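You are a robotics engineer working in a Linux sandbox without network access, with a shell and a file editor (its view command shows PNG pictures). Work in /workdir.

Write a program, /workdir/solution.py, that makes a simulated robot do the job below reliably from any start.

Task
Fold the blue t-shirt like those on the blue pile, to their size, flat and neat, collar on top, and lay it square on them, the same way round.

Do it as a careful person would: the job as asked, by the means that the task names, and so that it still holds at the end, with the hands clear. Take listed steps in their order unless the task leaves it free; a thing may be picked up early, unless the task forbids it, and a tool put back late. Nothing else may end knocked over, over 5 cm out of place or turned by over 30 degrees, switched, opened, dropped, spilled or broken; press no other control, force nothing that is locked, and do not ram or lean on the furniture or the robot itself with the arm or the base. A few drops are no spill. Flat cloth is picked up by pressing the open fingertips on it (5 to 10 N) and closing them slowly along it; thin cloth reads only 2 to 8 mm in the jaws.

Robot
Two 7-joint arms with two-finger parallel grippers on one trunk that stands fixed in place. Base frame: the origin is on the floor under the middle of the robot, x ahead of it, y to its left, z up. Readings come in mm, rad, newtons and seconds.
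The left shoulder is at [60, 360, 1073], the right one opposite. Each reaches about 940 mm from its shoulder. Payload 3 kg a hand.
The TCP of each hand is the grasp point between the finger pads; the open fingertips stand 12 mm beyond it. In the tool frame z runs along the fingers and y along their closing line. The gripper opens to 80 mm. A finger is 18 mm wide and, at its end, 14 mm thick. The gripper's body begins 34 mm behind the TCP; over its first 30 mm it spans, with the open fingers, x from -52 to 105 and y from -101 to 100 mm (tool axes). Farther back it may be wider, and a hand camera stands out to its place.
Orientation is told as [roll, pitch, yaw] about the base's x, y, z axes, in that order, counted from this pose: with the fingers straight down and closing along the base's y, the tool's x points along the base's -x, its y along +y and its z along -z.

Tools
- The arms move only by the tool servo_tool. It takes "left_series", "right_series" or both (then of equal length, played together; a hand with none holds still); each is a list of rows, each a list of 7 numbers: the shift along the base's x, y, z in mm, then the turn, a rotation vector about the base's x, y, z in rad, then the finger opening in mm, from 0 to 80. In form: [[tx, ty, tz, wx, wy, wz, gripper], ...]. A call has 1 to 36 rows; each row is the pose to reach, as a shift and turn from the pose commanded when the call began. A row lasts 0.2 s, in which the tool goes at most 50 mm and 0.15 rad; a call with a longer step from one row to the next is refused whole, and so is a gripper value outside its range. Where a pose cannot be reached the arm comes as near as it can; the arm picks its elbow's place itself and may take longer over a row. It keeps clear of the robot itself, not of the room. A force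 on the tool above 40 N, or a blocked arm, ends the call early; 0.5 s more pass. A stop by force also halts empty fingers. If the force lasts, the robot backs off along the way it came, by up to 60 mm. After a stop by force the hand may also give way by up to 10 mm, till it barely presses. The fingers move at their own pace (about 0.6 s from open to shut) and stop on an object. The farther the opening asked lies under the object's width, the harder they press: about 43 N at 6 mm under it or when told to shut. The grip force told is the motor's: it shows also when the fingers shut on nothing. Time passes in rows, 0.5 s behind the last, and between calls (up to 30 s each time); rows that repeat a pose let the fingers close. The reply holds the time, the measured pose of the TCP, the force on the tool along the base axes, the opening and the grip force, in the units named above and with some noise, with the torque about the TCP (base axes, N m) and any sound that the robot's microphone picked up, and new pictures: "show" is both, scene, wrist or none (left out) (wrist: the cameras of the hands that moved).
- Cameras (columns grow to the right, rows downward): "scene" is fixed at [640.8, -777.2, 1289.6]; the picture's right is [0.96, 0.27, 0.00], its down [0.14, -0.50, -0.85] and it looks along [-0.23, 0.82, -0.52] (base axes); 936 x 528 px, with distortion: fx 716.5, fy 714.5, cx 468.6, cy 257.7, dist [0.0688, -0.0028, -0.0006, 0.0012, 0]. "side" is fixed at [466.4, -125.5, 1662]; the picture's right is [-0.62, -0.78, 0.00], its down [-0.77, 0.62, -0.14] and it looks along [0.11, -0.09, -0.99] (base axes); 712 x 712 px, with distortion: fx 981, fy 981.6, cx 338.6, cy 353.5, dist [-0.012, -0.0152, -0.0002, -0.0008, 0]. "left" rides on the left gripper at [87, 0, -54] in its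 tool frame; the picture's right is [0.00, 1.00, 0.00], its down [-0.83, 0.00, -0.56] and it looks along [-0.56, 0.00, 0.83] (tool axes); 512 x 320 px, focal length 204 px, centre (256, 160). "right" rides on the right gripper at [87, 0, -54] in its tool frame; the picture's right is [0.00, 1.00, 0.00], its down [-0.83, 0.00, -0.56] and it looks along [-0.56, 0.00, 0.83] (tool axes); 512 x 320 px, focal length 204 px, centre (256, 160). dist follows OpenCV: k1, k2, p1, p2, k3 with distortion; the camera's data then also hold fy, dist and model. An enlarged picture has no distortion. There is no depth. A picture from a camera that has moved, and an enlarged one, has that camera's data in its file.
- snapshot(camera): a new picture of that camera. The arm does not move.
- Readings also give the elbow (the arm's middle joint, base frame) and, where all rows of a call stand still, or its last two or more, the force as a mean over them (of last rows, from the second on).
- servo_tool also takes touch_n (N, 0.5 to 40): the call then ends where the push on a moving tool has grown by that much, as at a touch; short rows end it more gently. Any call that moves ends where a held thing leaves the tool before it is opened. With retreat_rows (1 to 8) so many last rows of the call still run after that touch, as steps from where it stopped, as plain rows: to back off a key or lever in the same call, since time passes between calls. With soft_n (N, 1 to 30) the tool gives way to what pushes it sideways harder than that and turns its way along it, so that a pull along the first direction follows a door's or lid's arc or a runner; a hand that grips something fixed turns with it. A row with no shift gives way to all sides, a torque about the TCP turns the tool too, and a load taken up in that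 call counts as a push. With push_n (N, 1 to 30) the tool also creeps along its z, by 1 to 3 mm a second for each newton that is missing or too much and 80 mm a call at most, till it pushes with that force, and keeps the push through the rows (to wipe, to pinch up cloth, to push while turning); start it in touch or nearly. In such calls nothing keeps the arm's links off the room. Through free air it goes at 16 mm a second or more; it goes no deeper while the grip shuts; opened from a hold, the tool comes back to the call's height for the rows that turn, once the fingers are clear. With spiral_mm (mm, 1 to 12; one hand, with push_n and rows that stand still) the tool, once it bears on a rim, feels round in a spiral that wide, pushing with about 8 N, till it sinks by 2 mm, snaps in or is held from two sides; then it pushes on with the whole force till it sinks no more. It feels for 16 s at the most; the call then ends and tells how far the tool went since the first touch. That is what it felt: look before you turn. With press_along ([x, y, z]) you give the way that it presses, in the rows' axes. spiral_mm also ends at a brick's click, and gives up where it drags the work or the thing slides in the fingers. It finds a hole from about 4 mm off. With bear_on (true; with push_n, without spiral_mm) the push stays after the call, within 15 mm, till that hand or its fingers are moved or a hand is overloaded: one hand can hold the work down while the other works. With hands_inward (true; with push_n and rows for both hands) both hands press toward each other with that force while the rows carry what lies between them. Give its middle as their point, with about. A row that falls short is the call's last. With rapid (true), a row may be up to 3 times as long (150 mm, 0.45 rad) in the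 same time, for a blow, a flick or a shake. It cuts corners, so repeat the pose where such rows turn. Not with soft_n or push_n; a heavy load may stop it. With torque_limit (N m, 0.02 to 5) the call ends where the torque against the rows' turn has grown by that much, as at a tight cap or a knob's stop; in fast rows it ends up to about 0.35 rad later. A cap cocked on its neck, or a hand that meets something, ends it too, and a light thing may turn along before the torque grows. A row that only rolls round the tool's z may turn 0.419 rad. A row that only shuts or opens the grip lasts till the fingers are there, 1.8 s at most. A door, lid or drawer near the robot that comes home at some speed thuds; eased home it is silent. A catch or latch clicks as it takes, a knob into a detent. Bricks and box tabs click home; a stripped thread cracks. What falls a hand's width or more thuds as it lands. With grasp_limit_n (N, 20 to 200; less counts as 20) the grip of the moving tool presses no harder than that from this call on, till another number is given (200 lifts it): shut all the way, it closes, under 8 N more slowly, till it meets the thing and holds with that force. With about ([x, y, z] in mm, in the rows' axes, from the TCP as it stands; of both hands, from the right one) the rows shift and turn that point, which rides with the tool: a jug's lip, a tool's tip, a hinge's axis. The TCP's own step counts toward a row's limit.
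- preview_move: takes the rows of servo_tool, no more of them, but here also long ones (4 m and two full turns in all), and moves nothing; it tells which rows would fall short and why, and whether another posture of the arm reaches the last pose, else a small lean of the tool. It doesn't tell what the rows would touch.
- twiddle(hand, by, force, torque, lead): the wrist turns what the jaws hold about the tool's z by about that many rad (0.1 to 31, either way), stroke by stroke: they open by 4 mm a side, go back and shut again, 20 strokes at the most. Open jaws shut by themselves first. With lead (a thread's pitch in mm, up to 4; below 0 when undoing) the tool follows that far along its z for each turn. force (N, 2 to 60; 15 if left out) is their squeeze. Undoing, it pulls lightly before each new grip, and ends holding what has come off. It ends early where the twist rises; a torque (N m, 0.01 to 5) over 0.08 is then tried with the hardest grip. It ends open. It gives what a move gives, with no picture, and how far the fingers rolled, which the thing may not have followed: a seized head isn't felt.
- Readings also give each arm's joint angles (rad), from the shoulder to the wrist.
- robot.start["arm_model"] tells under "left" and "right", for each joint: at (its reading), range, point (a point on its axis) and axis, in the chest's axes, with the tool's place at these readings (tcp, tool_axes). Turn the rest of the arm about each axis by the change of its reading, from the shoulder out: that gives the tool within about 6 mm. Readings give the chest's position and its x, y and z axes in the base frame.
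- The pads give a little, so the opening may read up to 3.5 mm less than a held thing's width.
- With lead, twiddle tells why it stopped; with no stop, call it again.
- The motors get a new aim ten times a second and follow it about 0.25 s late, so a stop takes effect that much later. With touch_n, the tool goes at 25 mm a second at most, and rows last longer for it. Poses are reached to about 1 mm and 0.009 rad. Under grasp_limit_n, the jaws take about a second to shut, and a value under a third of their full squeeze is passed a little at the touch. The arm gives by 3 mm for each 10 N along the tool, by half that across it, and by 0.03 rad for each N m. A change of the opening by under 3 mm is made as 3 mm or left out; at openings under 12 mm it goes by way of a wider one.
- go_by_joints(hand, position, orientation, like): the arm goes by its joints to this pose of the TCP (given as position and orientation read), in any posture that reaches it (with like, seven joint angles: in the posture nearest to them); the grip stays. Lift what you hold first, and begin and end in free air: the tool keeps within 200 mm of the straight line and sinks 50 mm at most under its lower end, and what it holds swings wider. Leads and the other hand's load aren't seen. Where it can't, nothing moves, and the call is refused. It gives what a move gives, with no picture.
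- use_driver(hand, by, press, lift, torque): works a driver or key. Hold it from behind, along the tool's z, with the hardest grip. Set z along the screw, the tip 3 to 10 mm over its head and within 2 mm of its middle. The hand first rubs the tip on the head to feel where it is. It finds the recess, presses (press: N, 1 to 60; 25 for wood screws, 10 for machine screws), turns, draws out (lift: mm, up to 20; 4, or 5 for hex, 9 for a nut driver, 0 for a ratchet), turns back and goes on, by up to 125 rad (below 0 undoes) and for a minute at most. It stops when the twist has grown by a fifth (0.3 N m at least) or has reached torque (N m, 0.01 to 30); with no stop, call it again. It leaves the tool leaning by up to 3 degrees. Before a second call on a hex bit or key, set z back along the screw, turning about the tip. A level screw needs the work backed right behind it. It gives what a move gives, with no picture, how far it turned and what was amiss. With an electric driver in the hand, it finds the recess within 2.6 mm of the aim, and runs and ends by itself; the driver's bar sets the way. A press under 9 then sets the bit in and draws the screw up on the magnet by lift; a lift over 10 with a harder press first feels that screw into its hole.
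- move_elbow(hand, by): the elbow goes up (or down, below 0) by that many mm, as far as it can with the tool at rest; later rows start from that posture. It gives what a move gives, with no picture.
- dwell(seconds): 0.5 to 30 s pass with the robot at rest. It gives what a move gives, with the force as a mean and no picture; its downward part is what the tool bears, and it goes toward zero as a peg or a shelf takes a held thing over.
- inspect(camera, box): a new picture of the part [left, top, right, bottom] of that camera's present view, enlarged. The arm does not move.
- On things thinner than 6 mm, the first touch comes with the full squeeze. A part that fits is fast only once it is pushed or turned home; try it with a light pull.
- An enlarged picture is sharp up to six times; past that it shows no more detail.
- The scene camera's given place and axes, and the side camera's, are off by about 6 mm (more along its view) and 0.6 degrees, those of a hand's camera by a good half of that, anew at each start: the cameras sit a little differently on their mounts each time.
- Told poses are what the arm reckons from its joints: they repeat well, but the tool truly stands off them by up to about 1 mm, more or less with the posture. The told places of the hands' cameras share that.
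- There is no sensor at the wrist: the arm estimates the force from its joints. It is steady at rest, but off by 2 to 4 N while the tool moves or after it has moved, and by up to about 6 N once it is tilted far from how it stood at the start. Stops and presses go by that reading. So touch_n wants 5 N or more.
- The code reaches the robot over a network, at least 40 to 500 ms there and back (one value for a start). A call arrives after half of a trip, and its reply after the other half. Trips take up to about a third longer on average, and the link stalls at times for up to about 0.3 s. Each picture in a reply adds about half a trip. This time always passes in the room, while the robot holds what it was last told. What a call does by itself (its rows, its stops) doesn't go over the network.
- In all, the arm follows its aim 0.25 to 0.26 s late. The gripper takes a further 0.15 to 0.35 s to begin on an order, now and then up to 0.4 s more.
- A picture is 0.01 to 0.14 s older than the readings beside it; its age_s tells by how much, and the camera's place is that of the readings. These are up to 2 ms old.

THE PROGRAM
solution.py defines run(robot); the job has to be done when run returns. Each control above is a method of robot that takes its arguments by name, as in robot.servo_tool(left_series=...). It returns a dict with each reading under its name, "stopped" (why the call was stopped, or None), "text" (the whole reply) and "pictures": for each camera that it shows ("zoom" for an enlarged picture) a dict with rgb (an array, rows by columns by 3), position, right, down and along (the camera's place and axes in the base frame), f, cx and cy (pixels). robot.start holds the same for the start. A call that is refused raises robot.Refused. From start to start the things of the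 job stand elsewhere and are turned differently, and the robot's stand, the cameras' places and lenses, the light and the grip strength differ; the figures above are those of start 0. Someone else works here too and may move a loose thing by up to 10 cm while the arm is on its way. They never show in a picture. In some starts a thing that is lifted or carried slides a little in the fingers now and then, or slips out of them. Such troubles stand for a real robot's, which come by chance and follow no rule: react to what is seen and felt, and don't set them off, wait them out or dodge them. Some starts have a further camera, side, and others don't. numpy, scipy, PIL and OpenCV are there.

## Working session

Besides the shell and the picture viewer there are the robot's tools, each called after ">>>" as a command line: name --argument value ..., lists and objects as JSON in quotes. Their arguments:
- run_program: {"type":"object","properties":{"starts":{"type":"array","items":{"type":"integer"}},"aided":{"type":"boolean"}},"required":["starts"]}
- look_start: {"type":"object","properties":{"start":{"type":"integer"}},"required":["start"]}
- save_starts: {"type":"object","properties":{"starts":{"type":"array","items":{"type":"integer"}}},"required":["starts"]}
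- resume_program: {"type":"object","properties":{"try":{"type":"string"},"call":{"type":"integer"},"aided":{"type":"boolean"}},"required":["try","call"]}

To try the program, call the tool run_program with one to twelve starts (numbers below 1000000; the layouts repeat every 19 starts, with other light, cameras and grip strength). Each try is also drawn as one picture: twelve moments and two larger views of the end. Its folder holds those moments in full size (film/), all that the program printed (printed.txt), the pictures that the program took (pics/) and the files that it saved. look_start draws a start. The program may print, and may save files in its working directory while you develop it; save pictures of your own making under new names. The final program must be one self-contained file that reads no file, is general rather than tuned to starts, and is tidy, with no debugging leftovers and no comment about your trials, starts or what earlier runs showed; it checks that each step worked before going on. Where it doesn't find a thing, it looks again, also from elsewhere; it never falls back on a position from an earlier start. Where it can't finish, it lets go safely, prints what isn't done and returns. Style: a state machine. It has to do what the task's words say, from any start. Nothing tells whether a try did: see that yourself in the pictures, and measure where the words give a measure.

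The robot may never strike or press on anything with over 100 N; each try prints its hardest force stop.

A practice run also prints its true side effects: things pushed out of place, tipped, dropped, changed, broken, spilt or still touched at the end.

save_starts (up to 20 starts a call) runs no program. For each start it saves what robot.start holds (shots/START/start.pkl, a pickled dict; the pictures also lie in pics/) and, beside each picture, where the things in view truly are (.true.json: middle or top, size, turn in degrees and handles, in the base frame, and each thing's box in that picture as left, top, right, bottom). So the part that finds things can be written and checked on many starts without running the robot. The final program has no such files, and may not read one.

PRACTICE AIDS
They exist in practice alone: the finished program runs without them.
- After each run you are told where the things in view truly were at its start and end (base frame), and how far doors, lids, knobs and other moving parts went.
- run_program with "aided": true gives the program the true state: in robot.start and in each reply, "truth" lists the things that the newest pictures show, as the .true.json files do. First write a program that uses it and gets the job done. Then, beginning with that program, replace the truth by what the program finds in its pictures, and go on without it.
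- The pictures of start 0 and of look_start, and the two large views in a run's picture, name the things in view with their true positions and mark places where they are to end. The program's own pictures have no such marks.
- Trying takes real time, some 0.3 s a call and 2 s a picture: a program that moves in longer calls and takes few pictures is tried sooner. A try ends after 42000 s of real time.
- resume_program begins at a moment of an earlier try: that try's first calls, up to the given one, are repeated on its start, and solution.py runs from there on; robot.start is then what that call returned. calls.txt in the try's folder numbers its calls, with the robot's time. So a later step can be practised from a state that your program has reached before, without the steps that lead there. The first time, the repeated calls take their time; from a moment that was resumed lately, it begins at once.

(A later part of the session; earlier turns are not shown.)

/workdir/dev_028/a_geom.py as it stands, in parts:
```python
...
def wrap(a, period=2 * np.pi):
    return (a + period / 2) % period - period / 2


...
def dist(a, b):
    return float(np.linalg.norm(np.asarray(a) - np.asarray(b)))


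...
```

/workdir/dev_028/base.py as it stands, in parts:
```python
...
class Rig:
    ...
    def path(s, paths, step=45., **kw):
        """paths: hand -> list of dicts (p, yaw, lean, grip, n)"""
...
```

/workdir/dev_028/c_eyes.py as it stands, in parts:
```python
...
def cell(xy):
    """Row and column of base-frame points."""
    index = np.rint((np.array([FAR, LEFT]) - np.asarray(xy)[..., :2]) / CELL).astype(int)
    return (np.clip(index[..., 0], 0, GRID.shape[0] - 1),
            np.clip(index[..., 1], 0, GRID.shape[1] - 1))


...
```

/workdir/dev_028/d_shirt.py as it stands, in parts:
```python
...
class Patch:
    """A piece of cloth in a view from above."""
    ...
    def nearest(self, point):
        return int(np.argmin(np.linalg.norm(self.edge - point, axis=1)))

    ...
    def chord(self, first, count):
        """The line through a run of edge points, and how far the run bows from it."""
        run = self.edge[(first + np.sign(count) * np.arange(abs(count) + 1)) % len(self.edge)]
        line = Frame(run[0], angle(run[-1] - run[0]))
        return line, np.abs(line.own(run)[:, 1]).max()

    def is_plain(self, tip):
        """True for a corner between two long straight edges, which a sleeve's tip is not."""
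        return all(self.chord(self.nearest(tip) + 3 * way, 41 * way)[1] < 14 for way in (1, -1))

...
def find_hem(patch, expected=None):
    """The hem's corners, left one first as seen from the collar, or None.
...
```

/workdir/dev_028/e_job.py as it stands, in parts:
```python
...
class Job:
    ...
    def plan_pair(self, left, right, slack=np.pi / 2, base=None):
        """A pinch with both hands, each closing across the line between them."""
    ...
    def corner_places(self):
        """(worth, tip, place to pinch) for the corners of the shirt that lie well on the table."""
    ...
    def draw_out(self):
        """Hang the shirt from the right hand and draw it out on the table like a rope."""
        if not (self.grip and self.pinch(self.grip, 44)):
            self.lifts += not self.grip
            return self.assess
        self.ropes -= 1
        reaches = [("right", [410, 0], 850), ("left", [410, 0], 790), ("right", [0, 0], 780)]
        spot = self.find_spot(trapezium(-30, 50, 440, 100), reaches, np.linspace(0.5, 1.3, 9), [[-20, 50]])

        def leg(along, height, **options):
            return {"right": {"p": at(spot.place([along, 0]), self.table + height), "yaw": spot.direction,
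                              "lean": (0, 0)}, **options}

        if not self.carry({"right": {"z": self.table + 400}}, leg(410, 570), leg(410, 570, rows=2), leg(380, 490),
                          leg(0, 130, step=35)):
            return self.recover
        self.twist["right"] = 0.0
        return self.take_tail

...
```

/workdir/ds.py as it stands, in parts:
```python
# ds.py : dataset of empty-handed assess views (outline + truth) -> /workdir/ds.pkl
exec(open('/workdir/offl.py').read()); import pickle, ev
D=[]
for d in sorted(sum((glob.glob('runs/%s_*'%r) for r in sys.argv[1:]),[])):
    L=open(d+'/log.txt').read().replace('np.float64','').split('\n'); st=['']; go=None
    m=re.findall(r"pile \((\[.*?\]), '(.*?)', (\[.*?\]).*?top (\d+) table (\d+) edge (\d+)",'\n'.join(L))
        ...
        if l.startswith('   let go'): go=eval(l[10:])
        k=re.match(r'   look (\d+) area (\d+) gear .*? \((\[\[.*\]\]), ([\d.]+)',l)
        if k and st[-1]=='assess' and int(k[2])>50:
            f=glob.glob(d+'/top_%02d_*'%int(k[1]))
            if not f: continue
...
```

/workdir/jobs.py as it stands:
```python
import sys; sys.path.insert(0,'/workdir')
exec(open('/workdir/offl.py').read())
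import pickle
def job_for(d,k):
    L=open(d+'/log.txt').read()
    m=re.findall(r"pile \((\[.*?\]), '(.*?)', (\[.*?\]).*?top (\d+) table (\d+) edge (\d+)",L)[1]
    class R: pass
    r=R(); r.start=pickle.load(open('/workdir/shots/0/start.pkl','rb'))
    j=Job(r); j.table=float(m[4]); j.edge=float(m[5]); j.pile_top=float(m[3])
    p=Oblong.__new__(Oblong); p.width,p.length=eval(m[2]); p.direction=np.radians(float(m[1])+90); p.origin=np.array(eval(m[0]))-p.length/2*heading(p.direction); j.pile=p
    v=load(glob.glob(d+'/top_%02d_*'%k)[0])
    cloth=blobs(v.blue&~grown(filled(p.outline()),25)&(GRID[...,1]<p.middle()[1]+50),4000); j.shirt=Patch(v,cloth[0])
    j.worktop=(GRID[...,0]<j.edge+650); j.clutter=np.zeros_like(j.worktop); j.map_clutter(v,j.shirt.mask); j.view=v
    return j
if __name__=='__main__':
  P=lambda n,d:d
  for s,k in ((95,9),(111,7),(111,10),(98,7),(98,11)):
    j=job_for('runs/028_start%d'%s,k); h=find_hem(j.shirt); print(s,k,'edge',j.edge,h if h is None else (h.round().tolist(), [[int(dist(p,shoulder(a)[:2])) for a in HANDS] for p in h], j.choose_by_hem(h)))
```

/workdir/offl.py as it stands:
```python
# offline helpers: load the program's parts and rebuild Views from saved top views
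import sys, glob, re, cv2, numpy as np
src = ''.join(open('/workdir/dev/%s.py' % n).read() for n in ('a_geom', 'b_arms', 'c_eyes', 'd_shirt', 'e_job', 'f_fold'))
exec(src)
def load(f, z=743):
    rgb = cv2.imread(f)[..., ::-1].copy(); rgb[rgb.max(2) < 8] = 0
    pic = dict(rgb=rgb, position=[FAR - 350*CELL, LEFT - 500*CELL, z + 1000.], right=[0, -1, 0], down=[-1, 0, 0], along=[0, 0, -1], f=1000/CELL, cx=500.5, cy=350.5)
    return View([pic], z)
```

```bash
cd /workdir && for s in 95 96 98 111 104; do echo == $s; grep -B3 -A2 -E "passed its limit|blocked" runs/028_start$s/log.txt | cut -c1-900; done
```

```text
== 95
   look 11 area 57 gear None ([[529, -470, 742], [492, -218, 754], [705, -87, 750], [578, -192, 755], [451, -51, 742]], 0.39, 777.0)
[5893/394 #125] hang_by_corner
[5893/394 #125] draw_out
   !! #129 stopped in row 7 (right hand): the force on the tool passed its limit at 40 N (the readings are from after the stop); the commanded pose is now the measured one
       {'left_position': [440.9, 601.6, 1170.1], 'left_orientation': [0.005, -0.002, -1.883], 'left_contact_force': [-1.6, -1.2, -1.1], 'left_torque': [0.11, -0.17, 0.16], 'left_grip_width': 79.9, 'left_joint angles': [0.18, -0.443, -0.63, 2.175, -0.257, 1.337, -2.225], 'left_elbow': [-5.0, 421.1, 1387.1], 'right_position': [514.9, -460.9, 752.4], 'right_orientation': [0.0, 0.002, 2.272], 'right_contact_force': [-1.1, 0.5, 1.3], 'right_torque': [0.14, -0.05, 0.02], 'right_grip_width': 15.1, 'right_joint angles': [0.157, 0.501, -0.281, 2.433, 0.541, 0.257, -2.889], 'right_elbow': [282.1, -347.8, 1312.0]} {'show': 'none', 'push_n': 7}
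   !! #130 stopped in row 3 (right hand): the force on the tool passed its limit at 40 N (the readings are from after the stop); the commanded pose is now the measured one
       {'left_position': [441.0, 601.5, 1170.1], 'left_orientation': [0.005, -0.002, -1.883], 'left_contact_force': [-1.5, -1.2, -1.0], 'left_torque': [0.08, -0.15, 0.14], 'left_grip_width': 79.9, 'left_joint angles': [0.18, -0.443, -0.63, 2.175, -0.257, 1.337, -2.225], 'left_elbow': [-5.0, 421.1, 1387.1], 'right_position': [514.6, -460.7, 752.5], 'right_orientation': [0.001, 0.0, 2.272], 'right_contact_force': [-0.5, -0.3, 1.0], 'right_torque': [0.3, -0.01, 0.02], 'right_grip_width': 4.0, 'right_joint angles': [0.159, 0.499, -0.283, 2.433, 0.538, 0.26, -2.885], 'right_elbow': [282.1, -347.8, 1312.0]} {'show': 'none'}
   pinch {'r': ([515, -461, 752], 4.0, [2.3, -0.0, 0.0], -0.3)}
== 96
   let go {'r': ([472, -378, 764], 3.9), 'l': ([472, 45, 764], 4.6)}
   look 10 area 67 gear None ([[521, 83, 786], [673, -157, 742], [471, -408, 757], [601, 43, 747], [593, -208, 742]], 0.48, 789.0)
[5640/423 #124] spread
   !! #129 stopped in row 5 (right hand): the force on the tool passed its limit at 40 N (the readings are from after the stop); the commanded pose is now the measured one
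       {'left_position': [583.2, 18.6, 757.1], 'left_orientation': [-0.009, -0.005, -1.455], 'left_contact_force': [0.9, -1.4, 1.4], 'left_torque': [0.17, 0.2, -0.15], 'left_grip_width': 33.8, 'left_joint angles': [0.464, 0.733, 0.11, 1.88, -0.127, 0.539, -0.799], 'left_elbow': [299.1, 230.0, 1253.0], 'right_position': [469.6, -381.7, 753.0], 'right_orientation': [0.0, 0.0, 1.295], 'right_contact_force': [0.4, 0.4, 1.0], 'right_torque': [0.01, 0.05, 0.08], 'right_grip_width': 38.9, 'right_joint angles': [0.237, 0.414, -0.178, 2.609, 0.527, 0.143, -1.744], 'right_elbow': [259.0, -326.9, 1330.1]} {'show': 'none', 'push_n': 7}
   pinch {'l': ([583, 18, 757], 6.8, [-1.5, 0.0, -0.0], 0.1), 'r': ([470, -382, 752], 4.3, [1.3, 0.0, 0.0], -0.2)}
== 98
   let go {'l': ([386, -50, 802], 7.6), 'r': ([386, -472, 765], 4.4)}
   look 6 area 63 gear [402, -195] ([[415, -47, 742], [572, -268, 753], [346, -454, 755], [526, -40, 744], [500, -272, 746]], 0.44, 780.0)
[2307/173 #57] spread
   !! #62 stopped in row 5 (right hand): the force on the tool passed its limit at 44 N (the readings are from after the stop); the commanded pose is now the measured one
       {'left_position': [545.6, -257.6, 756.6], 'left_orientation': [-0.005, -0.004, -2.382], 'left_contact_force': [-2.3, -0.7, -0.5], 'left_torque': [0.08, -0.16, -0.08], 'left_grip_width': 34.2, 'left_joint angles': [0.852, 1.271, 0.105, 0.836, -0.113, 1.044, -1.442], 'left_elbow': [267.9, 108.8, 1088.2], 'right_position': [353.4, -439.6, 755.1], 'right_orientation': [0.003, 0.396, 0.756], 'right_contact_force': [0.1, -0.2, 1.2], 'right_torque': [0.05, -0.03, 0.12], 'right_grip_width': 34.9, 'right_joint angles': [-0.634, 0.316, 0.36, 2.73, -0.967, 0.552, -0.093], 'right_elbow': [215.0, -438.1, 1350.1]} {'show': 'none', 'push_n': 7}
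   pinch {'l': ([546, -258, 756], 5.0, [-2.4, -0.0, -0.0], 0.1), 'r': ([354, -439, 755], 3.6, [0.8, -0.3, -0.3], 0.4)}
== 111
   move_elbow right [ 0.2 -0.7 -0.1  2.5 -0.1  0.8 -3. ]
   look 13 area 102 gear [539, -269] ([[639, -354, 742], [489, -589, 747], [773, -401, 745], [396, -101, 745], [640, -181, 742]], 0.68, 773.0)
[7498/579 #164] spread
   !! #169 stopped in row 6 (right hand): the force on the tool passed its limit at 40 N (the readings are from after the stop); the commanded pose is now the measured one
       {'left_position': [671.3, -220.2, 758.0], 'left_orientation': [0.007, 0.407, 2.297], 'left_contact_force': [-0.2, 1.5, 2.6], 'left_torque': [-0.22, -0.06, 0.03], 'left_grip_width': 24.2, 'left_joint angles': [0.593, 1.307, 0.279, 0.937, -0.346, 0.527, -3.108], 'left_elbow': [317.1, 159.1, 1078.9], 'right_position': [498.0, -572.5, 753.8], 'right_orientation': [-0.002, 0.201, 1.115], 'right_contact_force': [-0.1, -0.4, 0.9], 'right_torque': [-0.25, -0.11, 0.12], 'right_grip_width': 26.2, 'right_joint angles': [-0.323, 0.501, -0.124, 2.367, -0.475, 0.312, -1.094], 'right_elbow': [269.0, -440.9, 1311.0]} {'show': 'none', 'push_n': 7}
   !! #170 stopped in row 3 (right hand): the force on the tool passed its limit at 46 N (the readings are from after the stop); the commanded pose is now the measured one
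       {'left_position': [671.6, -220.6, 758.1], 'left_orientation': [0.011, 0.412, 2.299], 'left_contact_force': [-0.3, 0.3, 4.2], 'left_torque': [-0.14, -0.06, 0.01], 'left_grip_width': 7.7, 'left_joint angles': [0.592, 1.311, 0.281, 0.935, -0.346, 0.522, -3.108], 'left_elbow': [317.9, 159.0, 1078.1], 'right_position': [497.6, -572.0, 753.8], 'right_orientation': [-0.003, 0.201, 1.115], 'right_contact_force': [0.5, -0.7, 1.2], 'right_torque': [-0.11, -0.05, 0.03], 'right_grip_width': 3.0, 'right_joint angles': [-0.321, 0.501, -0.126, 2.368, -0.475, 0.311, -1.093], 'right_elbow': [268.9, -439.9, 1310.9]} {'show': 'none'}
   pinch {'l': ([672, -221, 758], 7.7, [-4.0, 0.3, -0.3], 0.3), 'r': ([498, -572, 754], 3.0, [1.1, -0.1, -0.2], -0.1)}
== 104
[7016/530 #190] fold_sides
[7017/530 #190] fold_in_half
   oblong L 439 W 179 out 6 fill 0.96 [373, -24] 0.03 87/-87 87/-88 87/-89 89/-91 92/-91 95/-88 88/-83 gear False
   !! #193 stopped in row 1 (left hand): the arm was blocked (arm near the other arm); the commanded pose is now the measured one
       {'left_position': [401.2, 49.2, 816.3], 'left_orientation': [-0.009, -0.223, -1.543], 'left_contact_force': [-0.9, 1.8, -0.4], 'left_torque': [-0.37, 0.08, -0.17], 'left_grip_width': 31.9, 'left_joint angles': [0.557, 0.272, 0.218, 2.569, 0.602, 0.185, -1.368], 'left_elbow': [188.0, 258.8, 1356.1], 'right_position': [405.8, -93.3, 816.6], 'right_orientation': [0.0, -0.223, 1.596], 'right_contact_force': [1.6, -1.0, 0.2], 'right_torque': [0.28, 0.38, 0.1], 'right_grip_width': 32.1, 'right_joint angles': [0.377, 0.232, 0.312, 2.635, 0.63, 0.183, -1.532], 'right_elbow': [188.9, -280.9, 1362.0]} {'show': 'none', 'touch_n': 5}
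   pinch {'l': ([402, 48, 757], 2.5, [-1.5, 0.0, -0.2], 0.4), 'r': ([406, -93, 758], 2.5, [1.6, -0.0, 0.2], 0.4)}
```

```bash
cd /workdir && ls -d runs/0{14,15,16,21,27,28}*/log.txt | cut -c6-8 | uniq -c; time python3 ds.py 014 016 021 027 028
```

```text
     12 014
     12 016
     12 021
     12 027
     12 028
347 Counter({'spread': 230, 'lay_away': 40, 'lay_by_hem': 25, 'lay_sideways': 17, 'take_far_corner': 9, 'begin_anew': 9, 'fold_in_half': 7, 'lay_face_down': 4, 'recover': 3, 'hang_by_hem': 2, 'draw_out': 1})ls: cannot access 'runs/015*/log.txt': No such file or directory

real	2m3.653s
user	2m2.446s
sys	0m2.551s
```

```bash
cd /workdir && cat > hd.py <<'E'
exec(open('/workdir/offl.py').read()); import pickle, collections
D=pickle.load(open('/workdir/ds.pkl','rb'))
def patch(x):
    p=Patch.__new__(Patch); p.edge,p.normals,p.points,p.area,p.centre,p.gear=(x[k] for k in('edge','normals','points','area','centre','gear')); p.tree=cKDTree(np.c_[p.edge,12*p.normals]); return p
for x in D: x['p']=patch(x)
def is_hem(x,e,r=65): H=x['T'][:2]; return min(max(dist(e[0],H[0]),dist(e[1],H[1])),max(dist(e[0],H[1]),dist(e[1],H[0])))<r
def name(x,q,r=70):
    d=np.linalg.norm(x['T']-q,axis=1); return ['H1','H2','S3','S4','N'][d.argmin()] if d.min()<r else 'x'
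def tile(x,marks=(),txt='',W=240):
    im=cv2.imread('/workdir/'+x['f']); im=cv2.convertScaleAbs(im,alpha=min(2,105/np.median(im[im>8]))); T=x['T']
    for p,n in zip(T,['H1','H2','S3','S4','N']): r,c=cell(p); cv2.putText(im,n,(int(c)-8,int(r)+5),0,.55,(255,255,255),2)
    for p in marks: r,c=cell(p); cv2.circle(im,(int(c),int(r)),9,(0,0,255),3)
    i,j=cell((x['edge'].max(0)+x['edge'].min(0))/2); R=195; im=cv2.copyMakeBorder(im,R,R,R,R,0)[i+25:i+2*R-25,j:j+2*R]
    im=cv2.resize(im,(W,W*340//390),interpolation=cv2.INTER_AREA); f=x['f']; cv2.putText(im,'%s/%s %s'%(f.split('start')[1].split('/')[0],f.split('top_')[1][:2],txt),(3,14),0,.45,(0,255,255),1); return im
def sheet(t,n=8):
    t=t+[t[0]*0]*(-len(t)%n); cv2.imwrite('/workdir/v/a.jpg',np.vstack([np.hstack(t[k:k+n]) for k in range(0,len(t),n)]),[1,88])
def hem_shows(x):
    H=x['T'][:2]; p=x['p']; return dist(*H)>190 and all(dist(p.edge[p.nearest(q)],q)<35 for q in (H[0],H[1],H.mean(0)))
if __name__=='__main__':
    C=collections.Counter(); miss=[]; wrong=[]
    for x in D:
        h=find_hem(x['p']); k='none' if h is None else 'ok' if is_hem(x,h) else 'wrong'; C[x['prev'][:8],hem_shows(x),k]+=1
        if k=='none' and hem_shows(x) and x['prev'] in('spread','take_far_corner'): miss.append(tile(x))
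        if k=='wrong': wrong.append(tile(x,h,'WRONG'))
    for k in sorted(C): print(k,C[k])
    sheet(wrong+miss[:48-len(wrong)])
E
python3 hd.py
```

```text
('begin_an', False, 'none') 7
('begin_an', True, 'none') 1
('begin_an', True, 'ok') 1
('draw_out', False, 'none') 1
('fold_in_', False, 'none') 7
('hang_by_', True, 'ok') 2
('lay_away', False, 'none') 1
('lay_away', True, 'none') 1
('lay_away', True, 'ok') 38
('lay_by_h', False, 'ok') 1
('lay_by_h', True, 'ok') 24
('lay_face', False, 'none') 1
('lay_face', True, 'none') 1
('lay_face', True, 'ok') 2
('lay_side', False, 'none') 2
('lay_side', True, 'none') 5
('lay_side', True, 'ok') 10
('recover', False, 'none') 1
('recover', True, 'none') 2
('spread', False, 'none') 95
('spread', False, 'ok') 1
('spread', True, 'none') 72
('spread', True, 'ok') 62
('take_far', False, 'none') 6
('take_far', False, 'wrong') 1
('take_far', True, 'none') 1
('take_far', True, 'ok') 1
```

View /workdir/v/a.jpg

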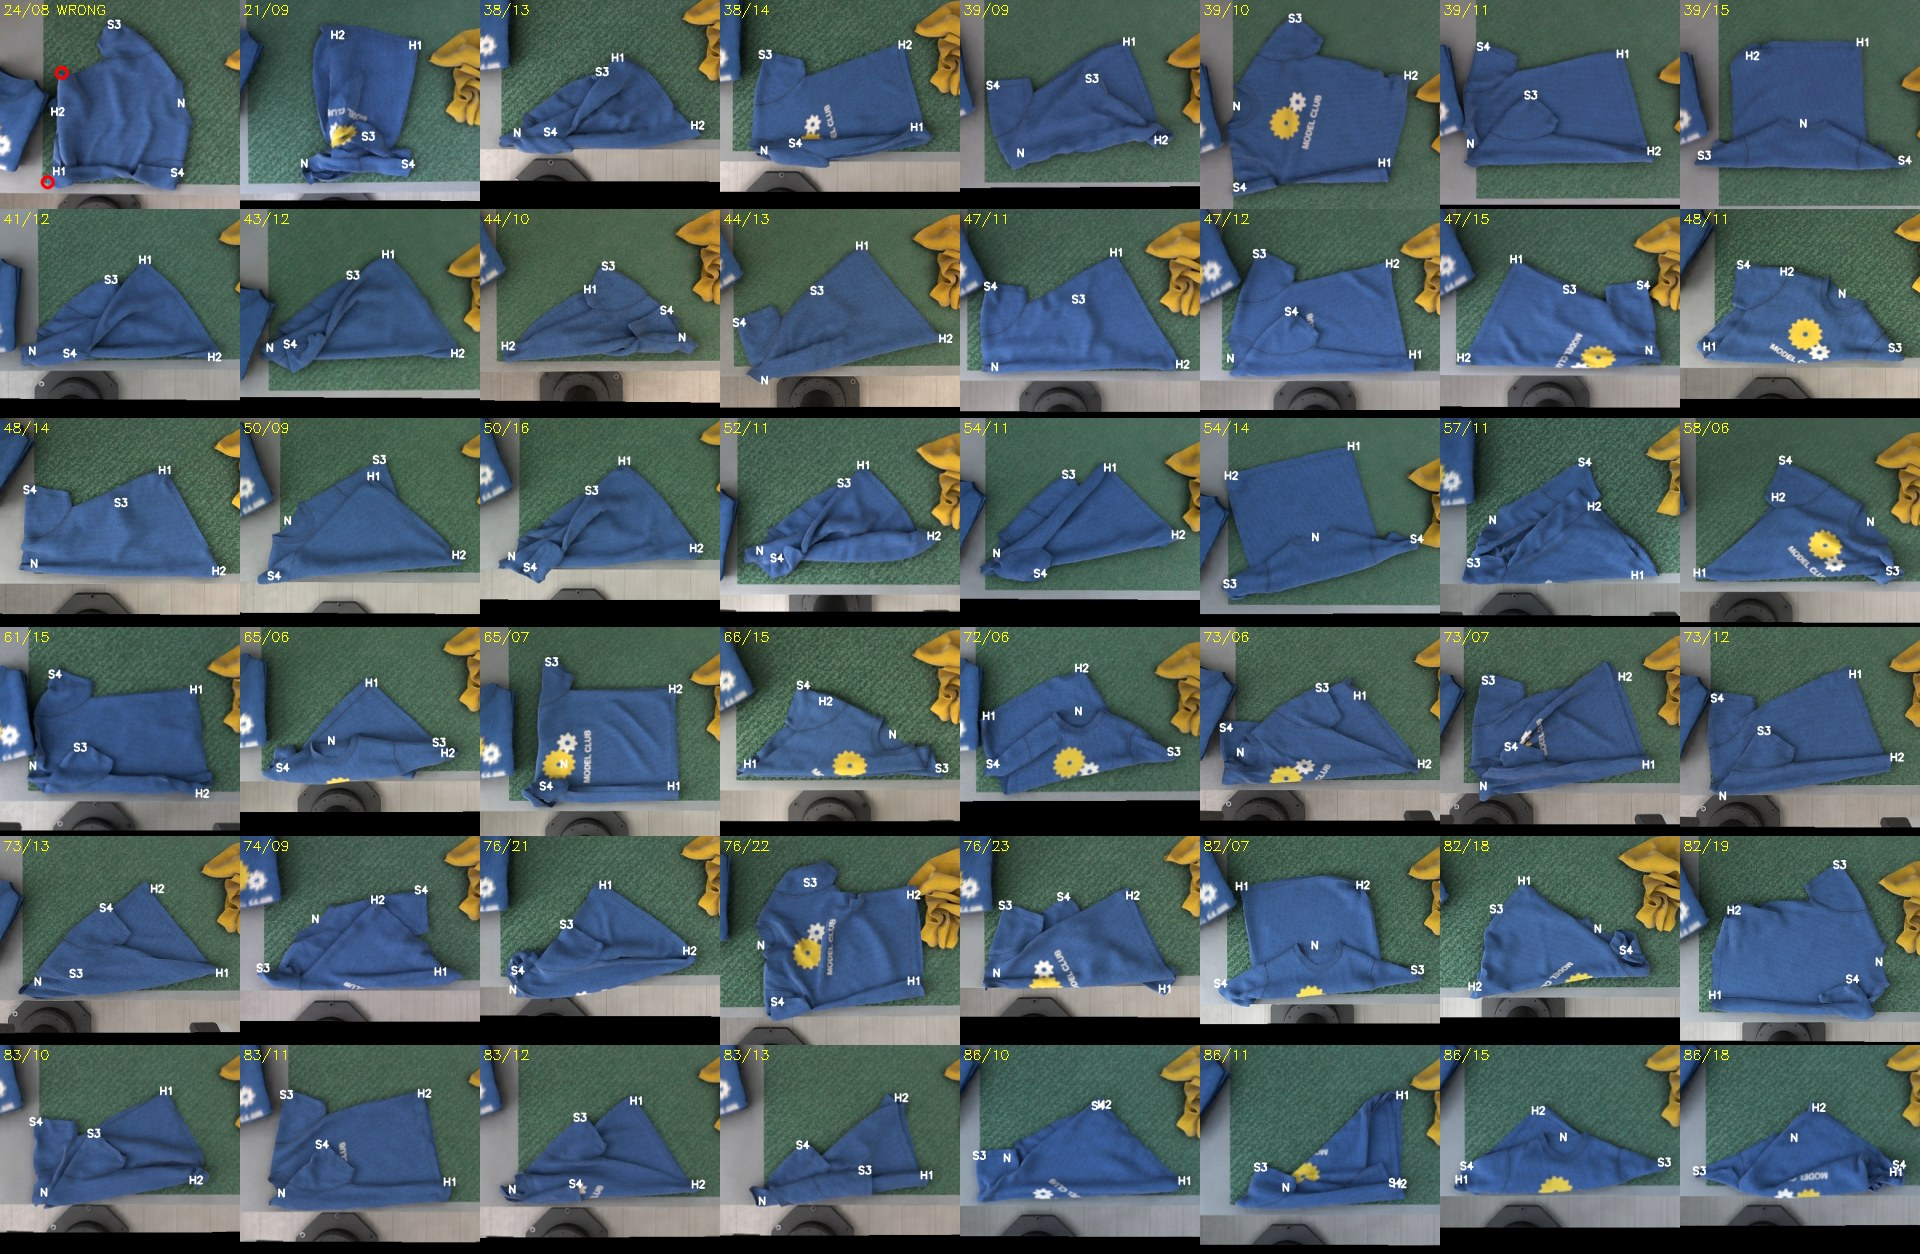

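```bash
cd /workdir && cat > /tmp/r.py <<'E'
exec(open('/workdir/offl.py').read())
t=[]
for d in sorted(glob.glob('runs/02[78]_*')):
    L=open(d+'/log.txt').read().replace('np.float64','').split('\n'); st=['']; out=[]; T=None
    for l in L:
        if l.startswith('['): st.append(l.split()[-1]); out.append('|') if st[-1]=='hang_by_corner' else 0
        k=re.match(r'   look (\d+) area (\d+) gear .*? \((\[\[.*\]\]), ([\d.]+)',l)
        if k: T=np.array(eval(k[3])); K=int(k[1])
        if l.startswith('   pinch') and (st[-1]=='draw_out' or st[-2]=='take_tail'):
            for h,p in eval(l[9:]).items():
                dd=np.linalg.norm(T-p[0],axis=1); out.append('%s%s(%d,%.0f)'%(h,['H1','H2','S3','S4','N'][dd.argmin()],dd.min(),p[1]))
                if '028' in d and K in (4,5):
                    im=cv2.imread(glob.glob(d+'/top_%02d_*'%K)[0]); im=cv2.convertScaleAbs(im,alpha=min(2,105/np.median(im[im>8])))
                    for q,n in zip(T,['H1','H2','S3','S4','N']): r,c=cell(q); cv2.putText(im,n,(int(c)-8,int(r)+5),0,.4,(255,255,255),1)
                    r,c=cell(p[0]); cv2.circle(im,(int(c),int(r)),4,(0,0,255),-1); t.append((K,im[r-60:r+200,c-80:c+220]))
    print(d[-3:],' '.join(out))
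t=[a for k,a in sorted(t,key=lambda a:a[0])][:24]; cv2.imwrite('v/a.jpg',np.vstack([np.hstack(t[k:k+6]) for k in range(0,len(t)//6*6,6)]))
E
python3 /tmp/r.py
```

```text
t76 | rS4(32,8) rS3(23,9) lS4(26,3) | rH2(59,8) rS4(29,9) rH2(26,3) lS4(25,5) | rH1(15,8) rS3(41,5) lS4(31,3)
t78 | rN(45,7) rH1(59,7) lS3(20,4) | rS3(69,7) | rS4(40,4) rH2(15,2) lS4(27,4)
t79 | rS4(30,8) | rN(50,4) rH2(18,6) lS4(18,4)
t82 | rN(46,8) rH2(26,8) lS4(29,4) | rH2(89,3) rS4(32,8) lH2(19,8)
t83 | rS4(31,6) rS3(22,5) lH1(26,7) | rS4(27,3) rH2(16,4) lN(45,6) | rN(26,4) rH2(41,8) lS4(26,4)
t86 | rN(48,5) rH1(26,9) lN(41,7) | rN(21,4) rH2(22,7) lS3(99,8) | rH1(22,4) rS3(34,4) lH1(19,9) | rS3(22,4) rH1(29,8) lS3(29,5)
t88 | rN(21,5) rS3(26,5) lS4(24,4) | rH1(153,4) rS3(14,7) lS4(24,4)
t90 | rN(49,8) rH2(31,7) lN(48,7) | rH2(90,8) rS3(24,4) lH1(28,4) | rH1(67,7) rS4(29,4) lS3(21,9)
t91 | rN(47,8) rH2(28,4) lN(48,9) | rH1(14,3) rN(85,4) lH1(49,5) | rS3(78,3) rH2(40,3) lS3(19,4) | rS4(15,4) rH2(21,3) lN(52,3)
t92 | rS4(29,6) rN(19,6) rH1(22,3) lS4(66,4) | rS3(13,7) lS4(25,8) | rH1(26,8) | rH1(28,7) rS4(55,9) lH2(22,7) | rH1(21,7)
t93 | rN(45,4) rH2(25,3) lS4(22,4) | rS3(89,5) rS4(28,4) lH2(25,3)
t94 | rN(46,7) rH2(29,4) lS4(25,4) | rH1(21,3) lS3(37,4)
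101 | rN(45,8) rH2(37,9) lN(16,4)
102 | rS4(28,7) | rS4(29,7) rS3(28,4) lS4(26,4)
104 | rN(48,4) rH1(32,7) lN(39,5)
107 | rN(24,8) rS3(23,4) lH1(32,3) | rH2(38,7)
109 | rN(47,8) rH2(18,8) lN(30,5) | rS4(24,4) rS3(23,5) lS4(17,8)
110 | rN(39,6) rH2(27,7) lN(20,6) | rN(50,5) rH2(29,2) lN(32,5) | rH1(42,4) rN(70,8)
111 | rN(46,4) rH1(22,8) lN(66,8) | rH2(30,3) lS4(28,5)
112 | rN(48,4) rH1(55,5) lN(34,4)
t95 | rN(52,4) rH2(19,3) lN(30,9) | rH1(19,4) rN(41,4) lH1(20,7)
t96 | rN(39,7) rH1(48,6) lN(52,8) | rH1(35,4) rS3(24,4) lS4(51,8) | rS3(30,4) rH1(23,4)
t98 | rS4(32,4) rS3(22,5) lH1(26,8) | rS4(29,4) lS3(18,5) | rH1(29,4) rN(35,5)
t99 | rN(24,7) rH1(27,8) lS3(66,4) | rH2(34,8) rH1(21,8)
```

View /workdir/v/a.jpg

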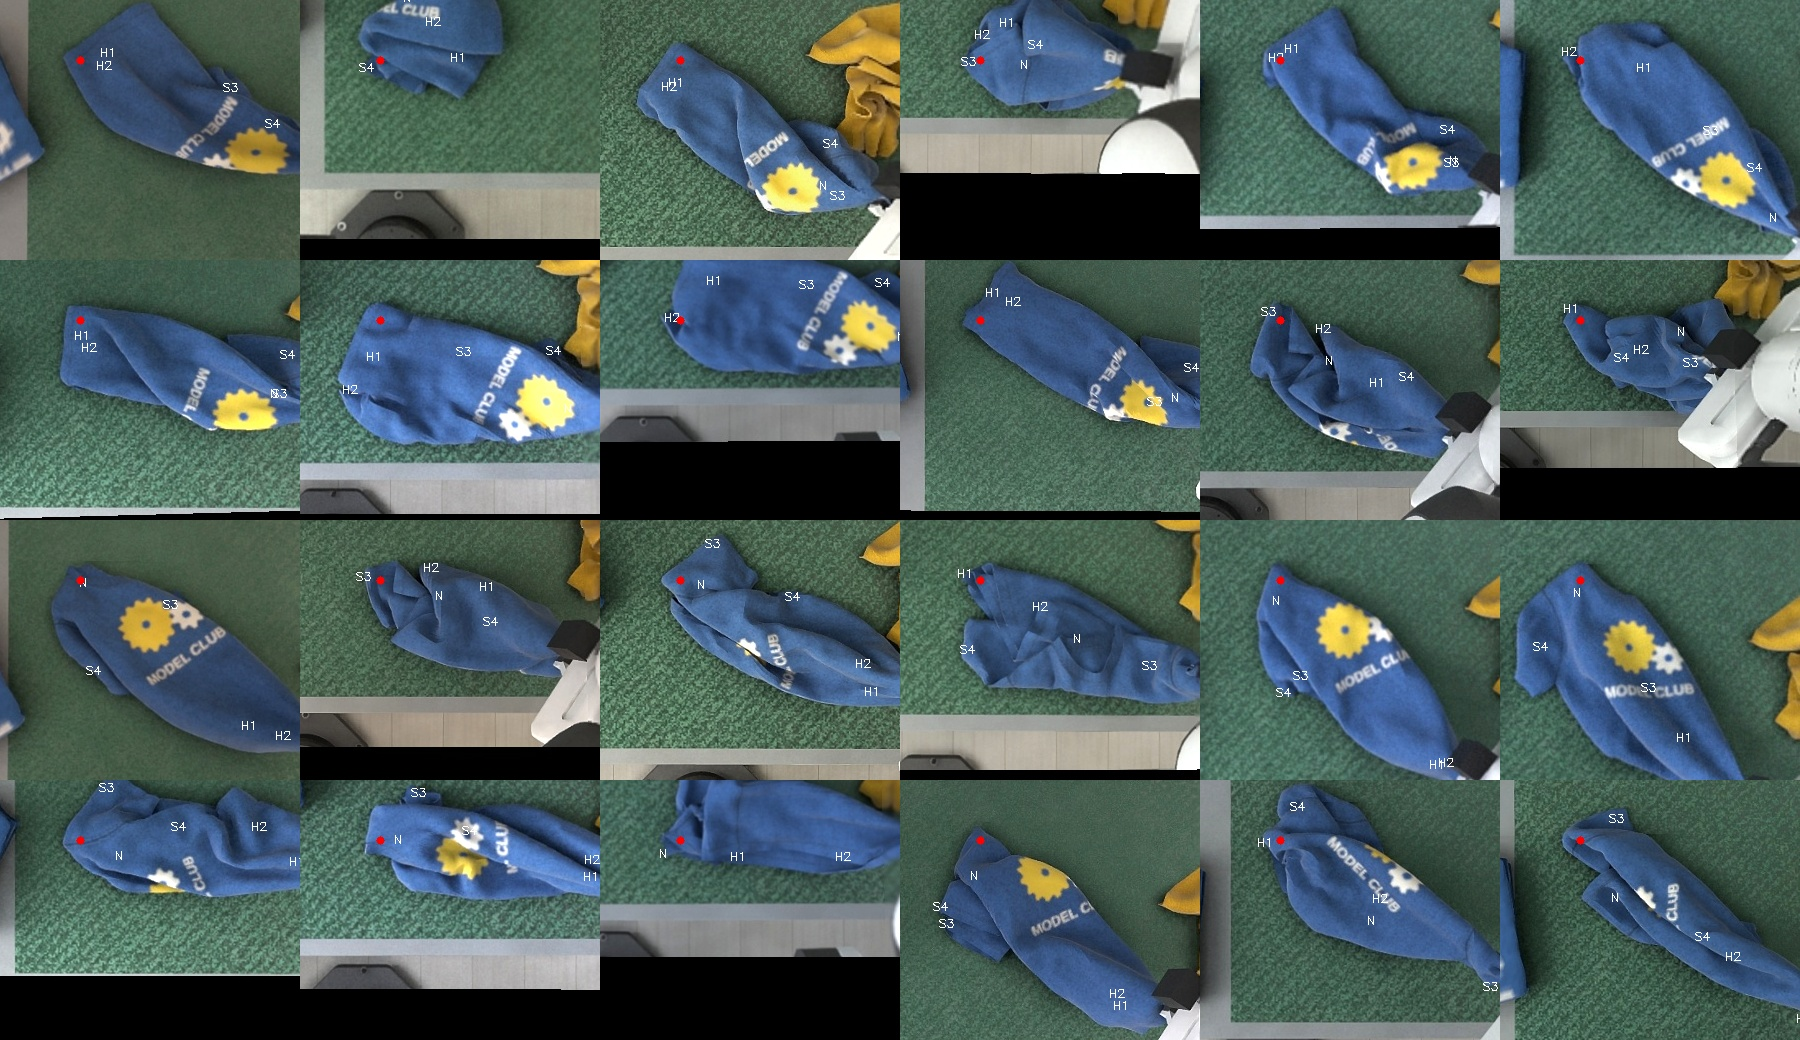

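```bash
cd /workdir && cat > /tmp/s4.py <<'E'
import sys; sys.path.insert(0,'/workdir')
from jobs import *
for s,k in ((95,10),(111,9),(98,12),(111,6),(98,6),(95,6)):
    j=self=job_for('runs/028_start%d'%s,k); print(s,k,'edge',j.edge,[(round(a,2),b.round().tolist(),bool(j.shirt.is_plain(b))) for a,b in j.shirt.corners()])
    corners = self.corner_places()
    lowest = [(worth + tip[0] / 120 - 1.5 * self.shirt.is_plain(tip), tip, place) for worth, tip, place in corners if tip[0] > self.shirt.centre[0] + 40]
    pairs = [(a[0] + b[0] + dist(a[1], b[1]) / 110, a[2], b[2]) for a in lowest for b in corners if dist(a[1], b[1]) > 260 and b[1][0] < a[1][0]]
    for sc, a, b in sorted(pairs, key=lambda pair: -pair[0])[:4]: print('    ',round(sc,1),a.round(),b.round(),bool(self.plan_pair(a, b) or self.plan_pair(b, a)))
E
python3 /tmp/s4.py | sed 's/np.float64//g'; cat > /tmp/s5.py <<'E'
import sys; sys.path.insert(0,'/workdir')
from hd import *
def corners(self,th=0.27):
    before, after = np.roll(self.edge, 10, 0) - self.edge, np.roll(self.edge, -10, 0) - self.edge
    bend = -np.sum((before + after) * self.normals, 1) / 60
    peaks = (bend == ndi.maximum_filter1d(bend, 13, mode="wrap")) & (bend > th)
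    return np.flatnonzero(peaks)
R=[]
for n,x in enumerate(D):
    if x['prev'] not in ('spread','lay_sideways','take_far_corner','recover'): continue
    p=x['p']; cs=corners(p)
    for first in cs:
        for last in cs:
            count=(last-first)%len(p.edge); length=dist(p.edge[first],p.edge[last])
            if not 200<length<360 or 3*count>length+60: continue
            hem,bow=p.chord(first,count); sides=p.chord(first-6,-30),p.chord(last+6,30)
            skew=[wrap(s.direction-hem.direction-np.pi/2)*k for (s,_),k in zip(sides,(1,-1))]
            own=hem.own(p.edge); g=None if p.gear is None else hem.own(p.gear)
            R.append(dict(n=n,ok=is_hem(x,p.edge[[first,last]],55),length=length,bow=bow,inner=p.chord(first+7,count-14)[1],skew=skew,sb=[b for _,b in sides],depth=own[:,1].max(),cd=hem.own(p.centre)[1],ca=abs(hem.own(p.centre)[0]-length/2),g=-1 if g is None else g[1],dirn=abs(wrap(hem.direction-np.pi/2)),e=p.edge[[first,last]],beyond=-own[:,1].min()))
pickle.dump(R,open('/tmp/R.pkl','wb'))
for r in R:
    k=int(np.argmin(np.abs(r['skew']))); r['s0']=r['skew'][k]; r['s1']=r['skew'][1-k]; r['b0']=r['sb'][k]; r['b1']=r['sb'][1-k]
np.set_printoptions(precision=2,suppress=True)
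print(sum(r['ok'] for r in R),len(R))
for k in 'length bow inner s0 s1 b0 b1 depth cd ca g dirn beyond'.split():
    print(k,*[np.percentile([r[k] for r in R if r['ok']==o and r[k]!=-1],[2,10,25,50,75,90,98]) for o in (True,False)])
E
python3 /tmp/s5.py
```

```text
95 10 edge 444.0 [((0.7), [517.0, -506.0], True), ((0.65), [457.0, 2.0], False), ((0.62), [742.0, -335.0], False), ((0.51), [650.0, -372.0], False), ((0.41), [638.0, -131.0], True), ((0.4), [432.0, -26.0], False)]
     10.1 [ 717. -326.] [ 512. -480.] False
     8.5 [ 622. -152.] [ 512. -480.] True
111 9 edge 422.0 [((0.64), [518.0, -574.0], False), ((0.56), [685.0, -427.0], False), ((0.51), [593.0, -451.0], False), ((0.45), [380.0, -120.0], False), ((0.43), [429.0, -101.0], False), ((0.41), [394.0, -102.0], True), ((0.41), [617.0, -204.0], True), ((0.39), [541.0, -140.0], False)]
     9.6 [ 663. -412.] [ 527. -161.] True
     8.7 [ 599. -426.] [ 527. -161.] True
     8.2 [ 597. -220.] [ 508. -550.] True
98 12 edge 336.0 [((0.81), [371.0, -524.0], True), ((0.69), [359.0, -51.0], True), ((0.59), [640.0, -378.0], False), ((0.44), [550.0, -387.0], False), ((0.43), [597.0, -155.0], True), ((0.4), [540.0, -80.0], True)]
     9.5 [ 620. -361.] [ 374. -498.] False
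     9.5 [ 620. -361.] [374. -73.] True
     9.2 [ 620. -361.] [522. -99.] True
     8.6 [ 574. -167.] [ 374. -498.] True
111 6 edge 422.0 [((0.7), [406.0, -121.0], True), ((0.65), [493.0, -568.0], True), ((0.61), [637.0, -418.0], False), ((0.56), [701.0, -329.0], False), ((0.5), [523.0, -133.0], False)]
     10.0 [ 676. -324.] [ 502. -544.] False
     9.3 [ 676. -324.] [ 503. -150.] True
     9.2 [ 612. -412.] [ 503. -150.] True
98 6 edge 336.0 [((0.86), [349.0, -20.0], False), ((0.8), [332.0, -453.0], True), ((0.65), [526.0, -63.0], True), ((0.57), [570.0, -267.0], True), ((0.38), [337.0, -375.0], False)]
     7.5 [506. -79.] [ 353. -438.] True
     7.3 [ 545. -258.] [ 353. -438.] True
     6.5 [506. -79.] [ 362. -381.] True
95 6 edge 444.0 [((0.62), [504.0, -472.0], True), ((0.61), [745.0, -372.0], True), ((0.6), [453.0, -70.0], True), ((0.59), [688.0, -96.0], True), ((0.37), [440.0, -136.0], False)]
     9.7 [ 722. -359.] [477. -80.] True
     9.3 [ 664. -107.] [ 518. -450.] True
     9.2 [ 722. -359.] [ 465. -144.] True
     8.5 [ 722. -359.] [ 664. -107.] True
158 929
length [214.52 240.86 266.45 296.02 307.17 313.42 318.52] [205.19 218.02 228.19 257.86 307.06 324.6  349.74]
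bow [ 3.29  4.81  7.01 10.36 18.05 27.37 41.22] [ 5.75  9.69 17.57 29.27 37.17 44.64 62.07]
inner [ 2.58  3.7   5.01  7.68 11.82 18.05 28.86] [ 3.72  6.87 12.35 19.63 31.16 39.39 57.38]
s0 [-0.6  -0.12 -0.04  0.01  0.06  0.14  0.29] [-0.97 -0.63 -0.37 -0.13  0.16  0.31  0.65]
s1 [-0.68 -0.58 -0.28  0.03  0.11  0.22  1.59] [-0.84 -0.43  0.33  0.9   1.32  1.73  1.94]
b0 [ 0.9   1.31  1.64  2.21  3.75  7.03 17.11] [ 1.03  1.59  2.56  5.29  9.73 16.36 25.65]
b1 [ 1.04  1.36  1.9   3.13  6.14 10.46 18.03] [ 1.06  1.61  2.74  7.17 12.87 20.69 31.78]
depth [257.9  296.28 309.31 328.18 400.18 423.01 439.33] [210.83 241.86 300.46 362.56 420.86 447.57 473.05]
cd [112.19 127.26 146.66 158.11 173.94 195.43 205.49] [ 78.34  97.07 120.72 146.93 170.15 185.08 197.37]
ca [  0.59   2.12   5.53  13.12  42.4   62.21 101.38] [  0.95   6.96  18.72  41.45  70.22  99.88 126.68]
g [178.22 187.06 237.67 269.71 276.68 287.44 288.24] [ 23.49  58.71 101.59 124.25 157.08 209.15 238.83]
dirn [0.01 0.04 0.11 0.7  1.16 1.65 1.75] [0.07 0.28 0.58 1.08 1.45 3.02 3.12]
beyond [ 1.6   2.52  4.53  8.78 16.56 27.38 41.22] [ 0.56  1.86  6.49 18.17 33.36 40.96 49.28]
```

```bash
cd /workdir && cat > /tmp/s6.py <<'E'
import sys; sys.path.insert(0,'/workdir')
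from hd import *
R=pickle.load(open('/tmp/R.pkl','rb'))
for r in R:
    k=int(np.argmin(np.abs(r['skew']))); r['s0']=r['skew'][k]; r['s1']=r['skew'][1-k]; r['b0']=r['sb'][k]; r['b1']=r['sb'][1-k]
def flaw(r):
    if 0<=r['g']<165: return 9
    return np.linalg.norm([(r['length']-300)/75 if r['length']<300 else (r['length']-300)/45, r['inner']/22, r['s0']/0.3, (r['s1']+0.15)/0.6, r['b0']/12, r['b1']/25, r['ca']/110, r['beyond']/45])
for th in (1.2,1.4,1.5,1.6,1.8,2.0):
    best={}
    for r in R:
        f=flaw(r)
        if f<th and (r['n'] not in best or f<best[r['n']][0]): best[r['n']]=(f,r)
    print(th,sum(r['ok'] for f,r in best.values()),sum(not r['ok'] for f,r in best.values()))
    if th==1.8: B=sorted(best.values(),key=lambda a:a[0]); t=[tile(D[r['n']],r['e'],'%.1f'%f) for f,r in B if not r['ok']][:32]+[tile(D[r['n']],r['e'],'ok %.1f'%f) for f,r in B if r['ok']][-16:]
sheet(t)
E
python3 /tmp/s6.py
```

```text
1.2 107 6
1.4 117 8
1.5 120 10
1.6 124 12
1.8 133 21
2.0 138 29
```

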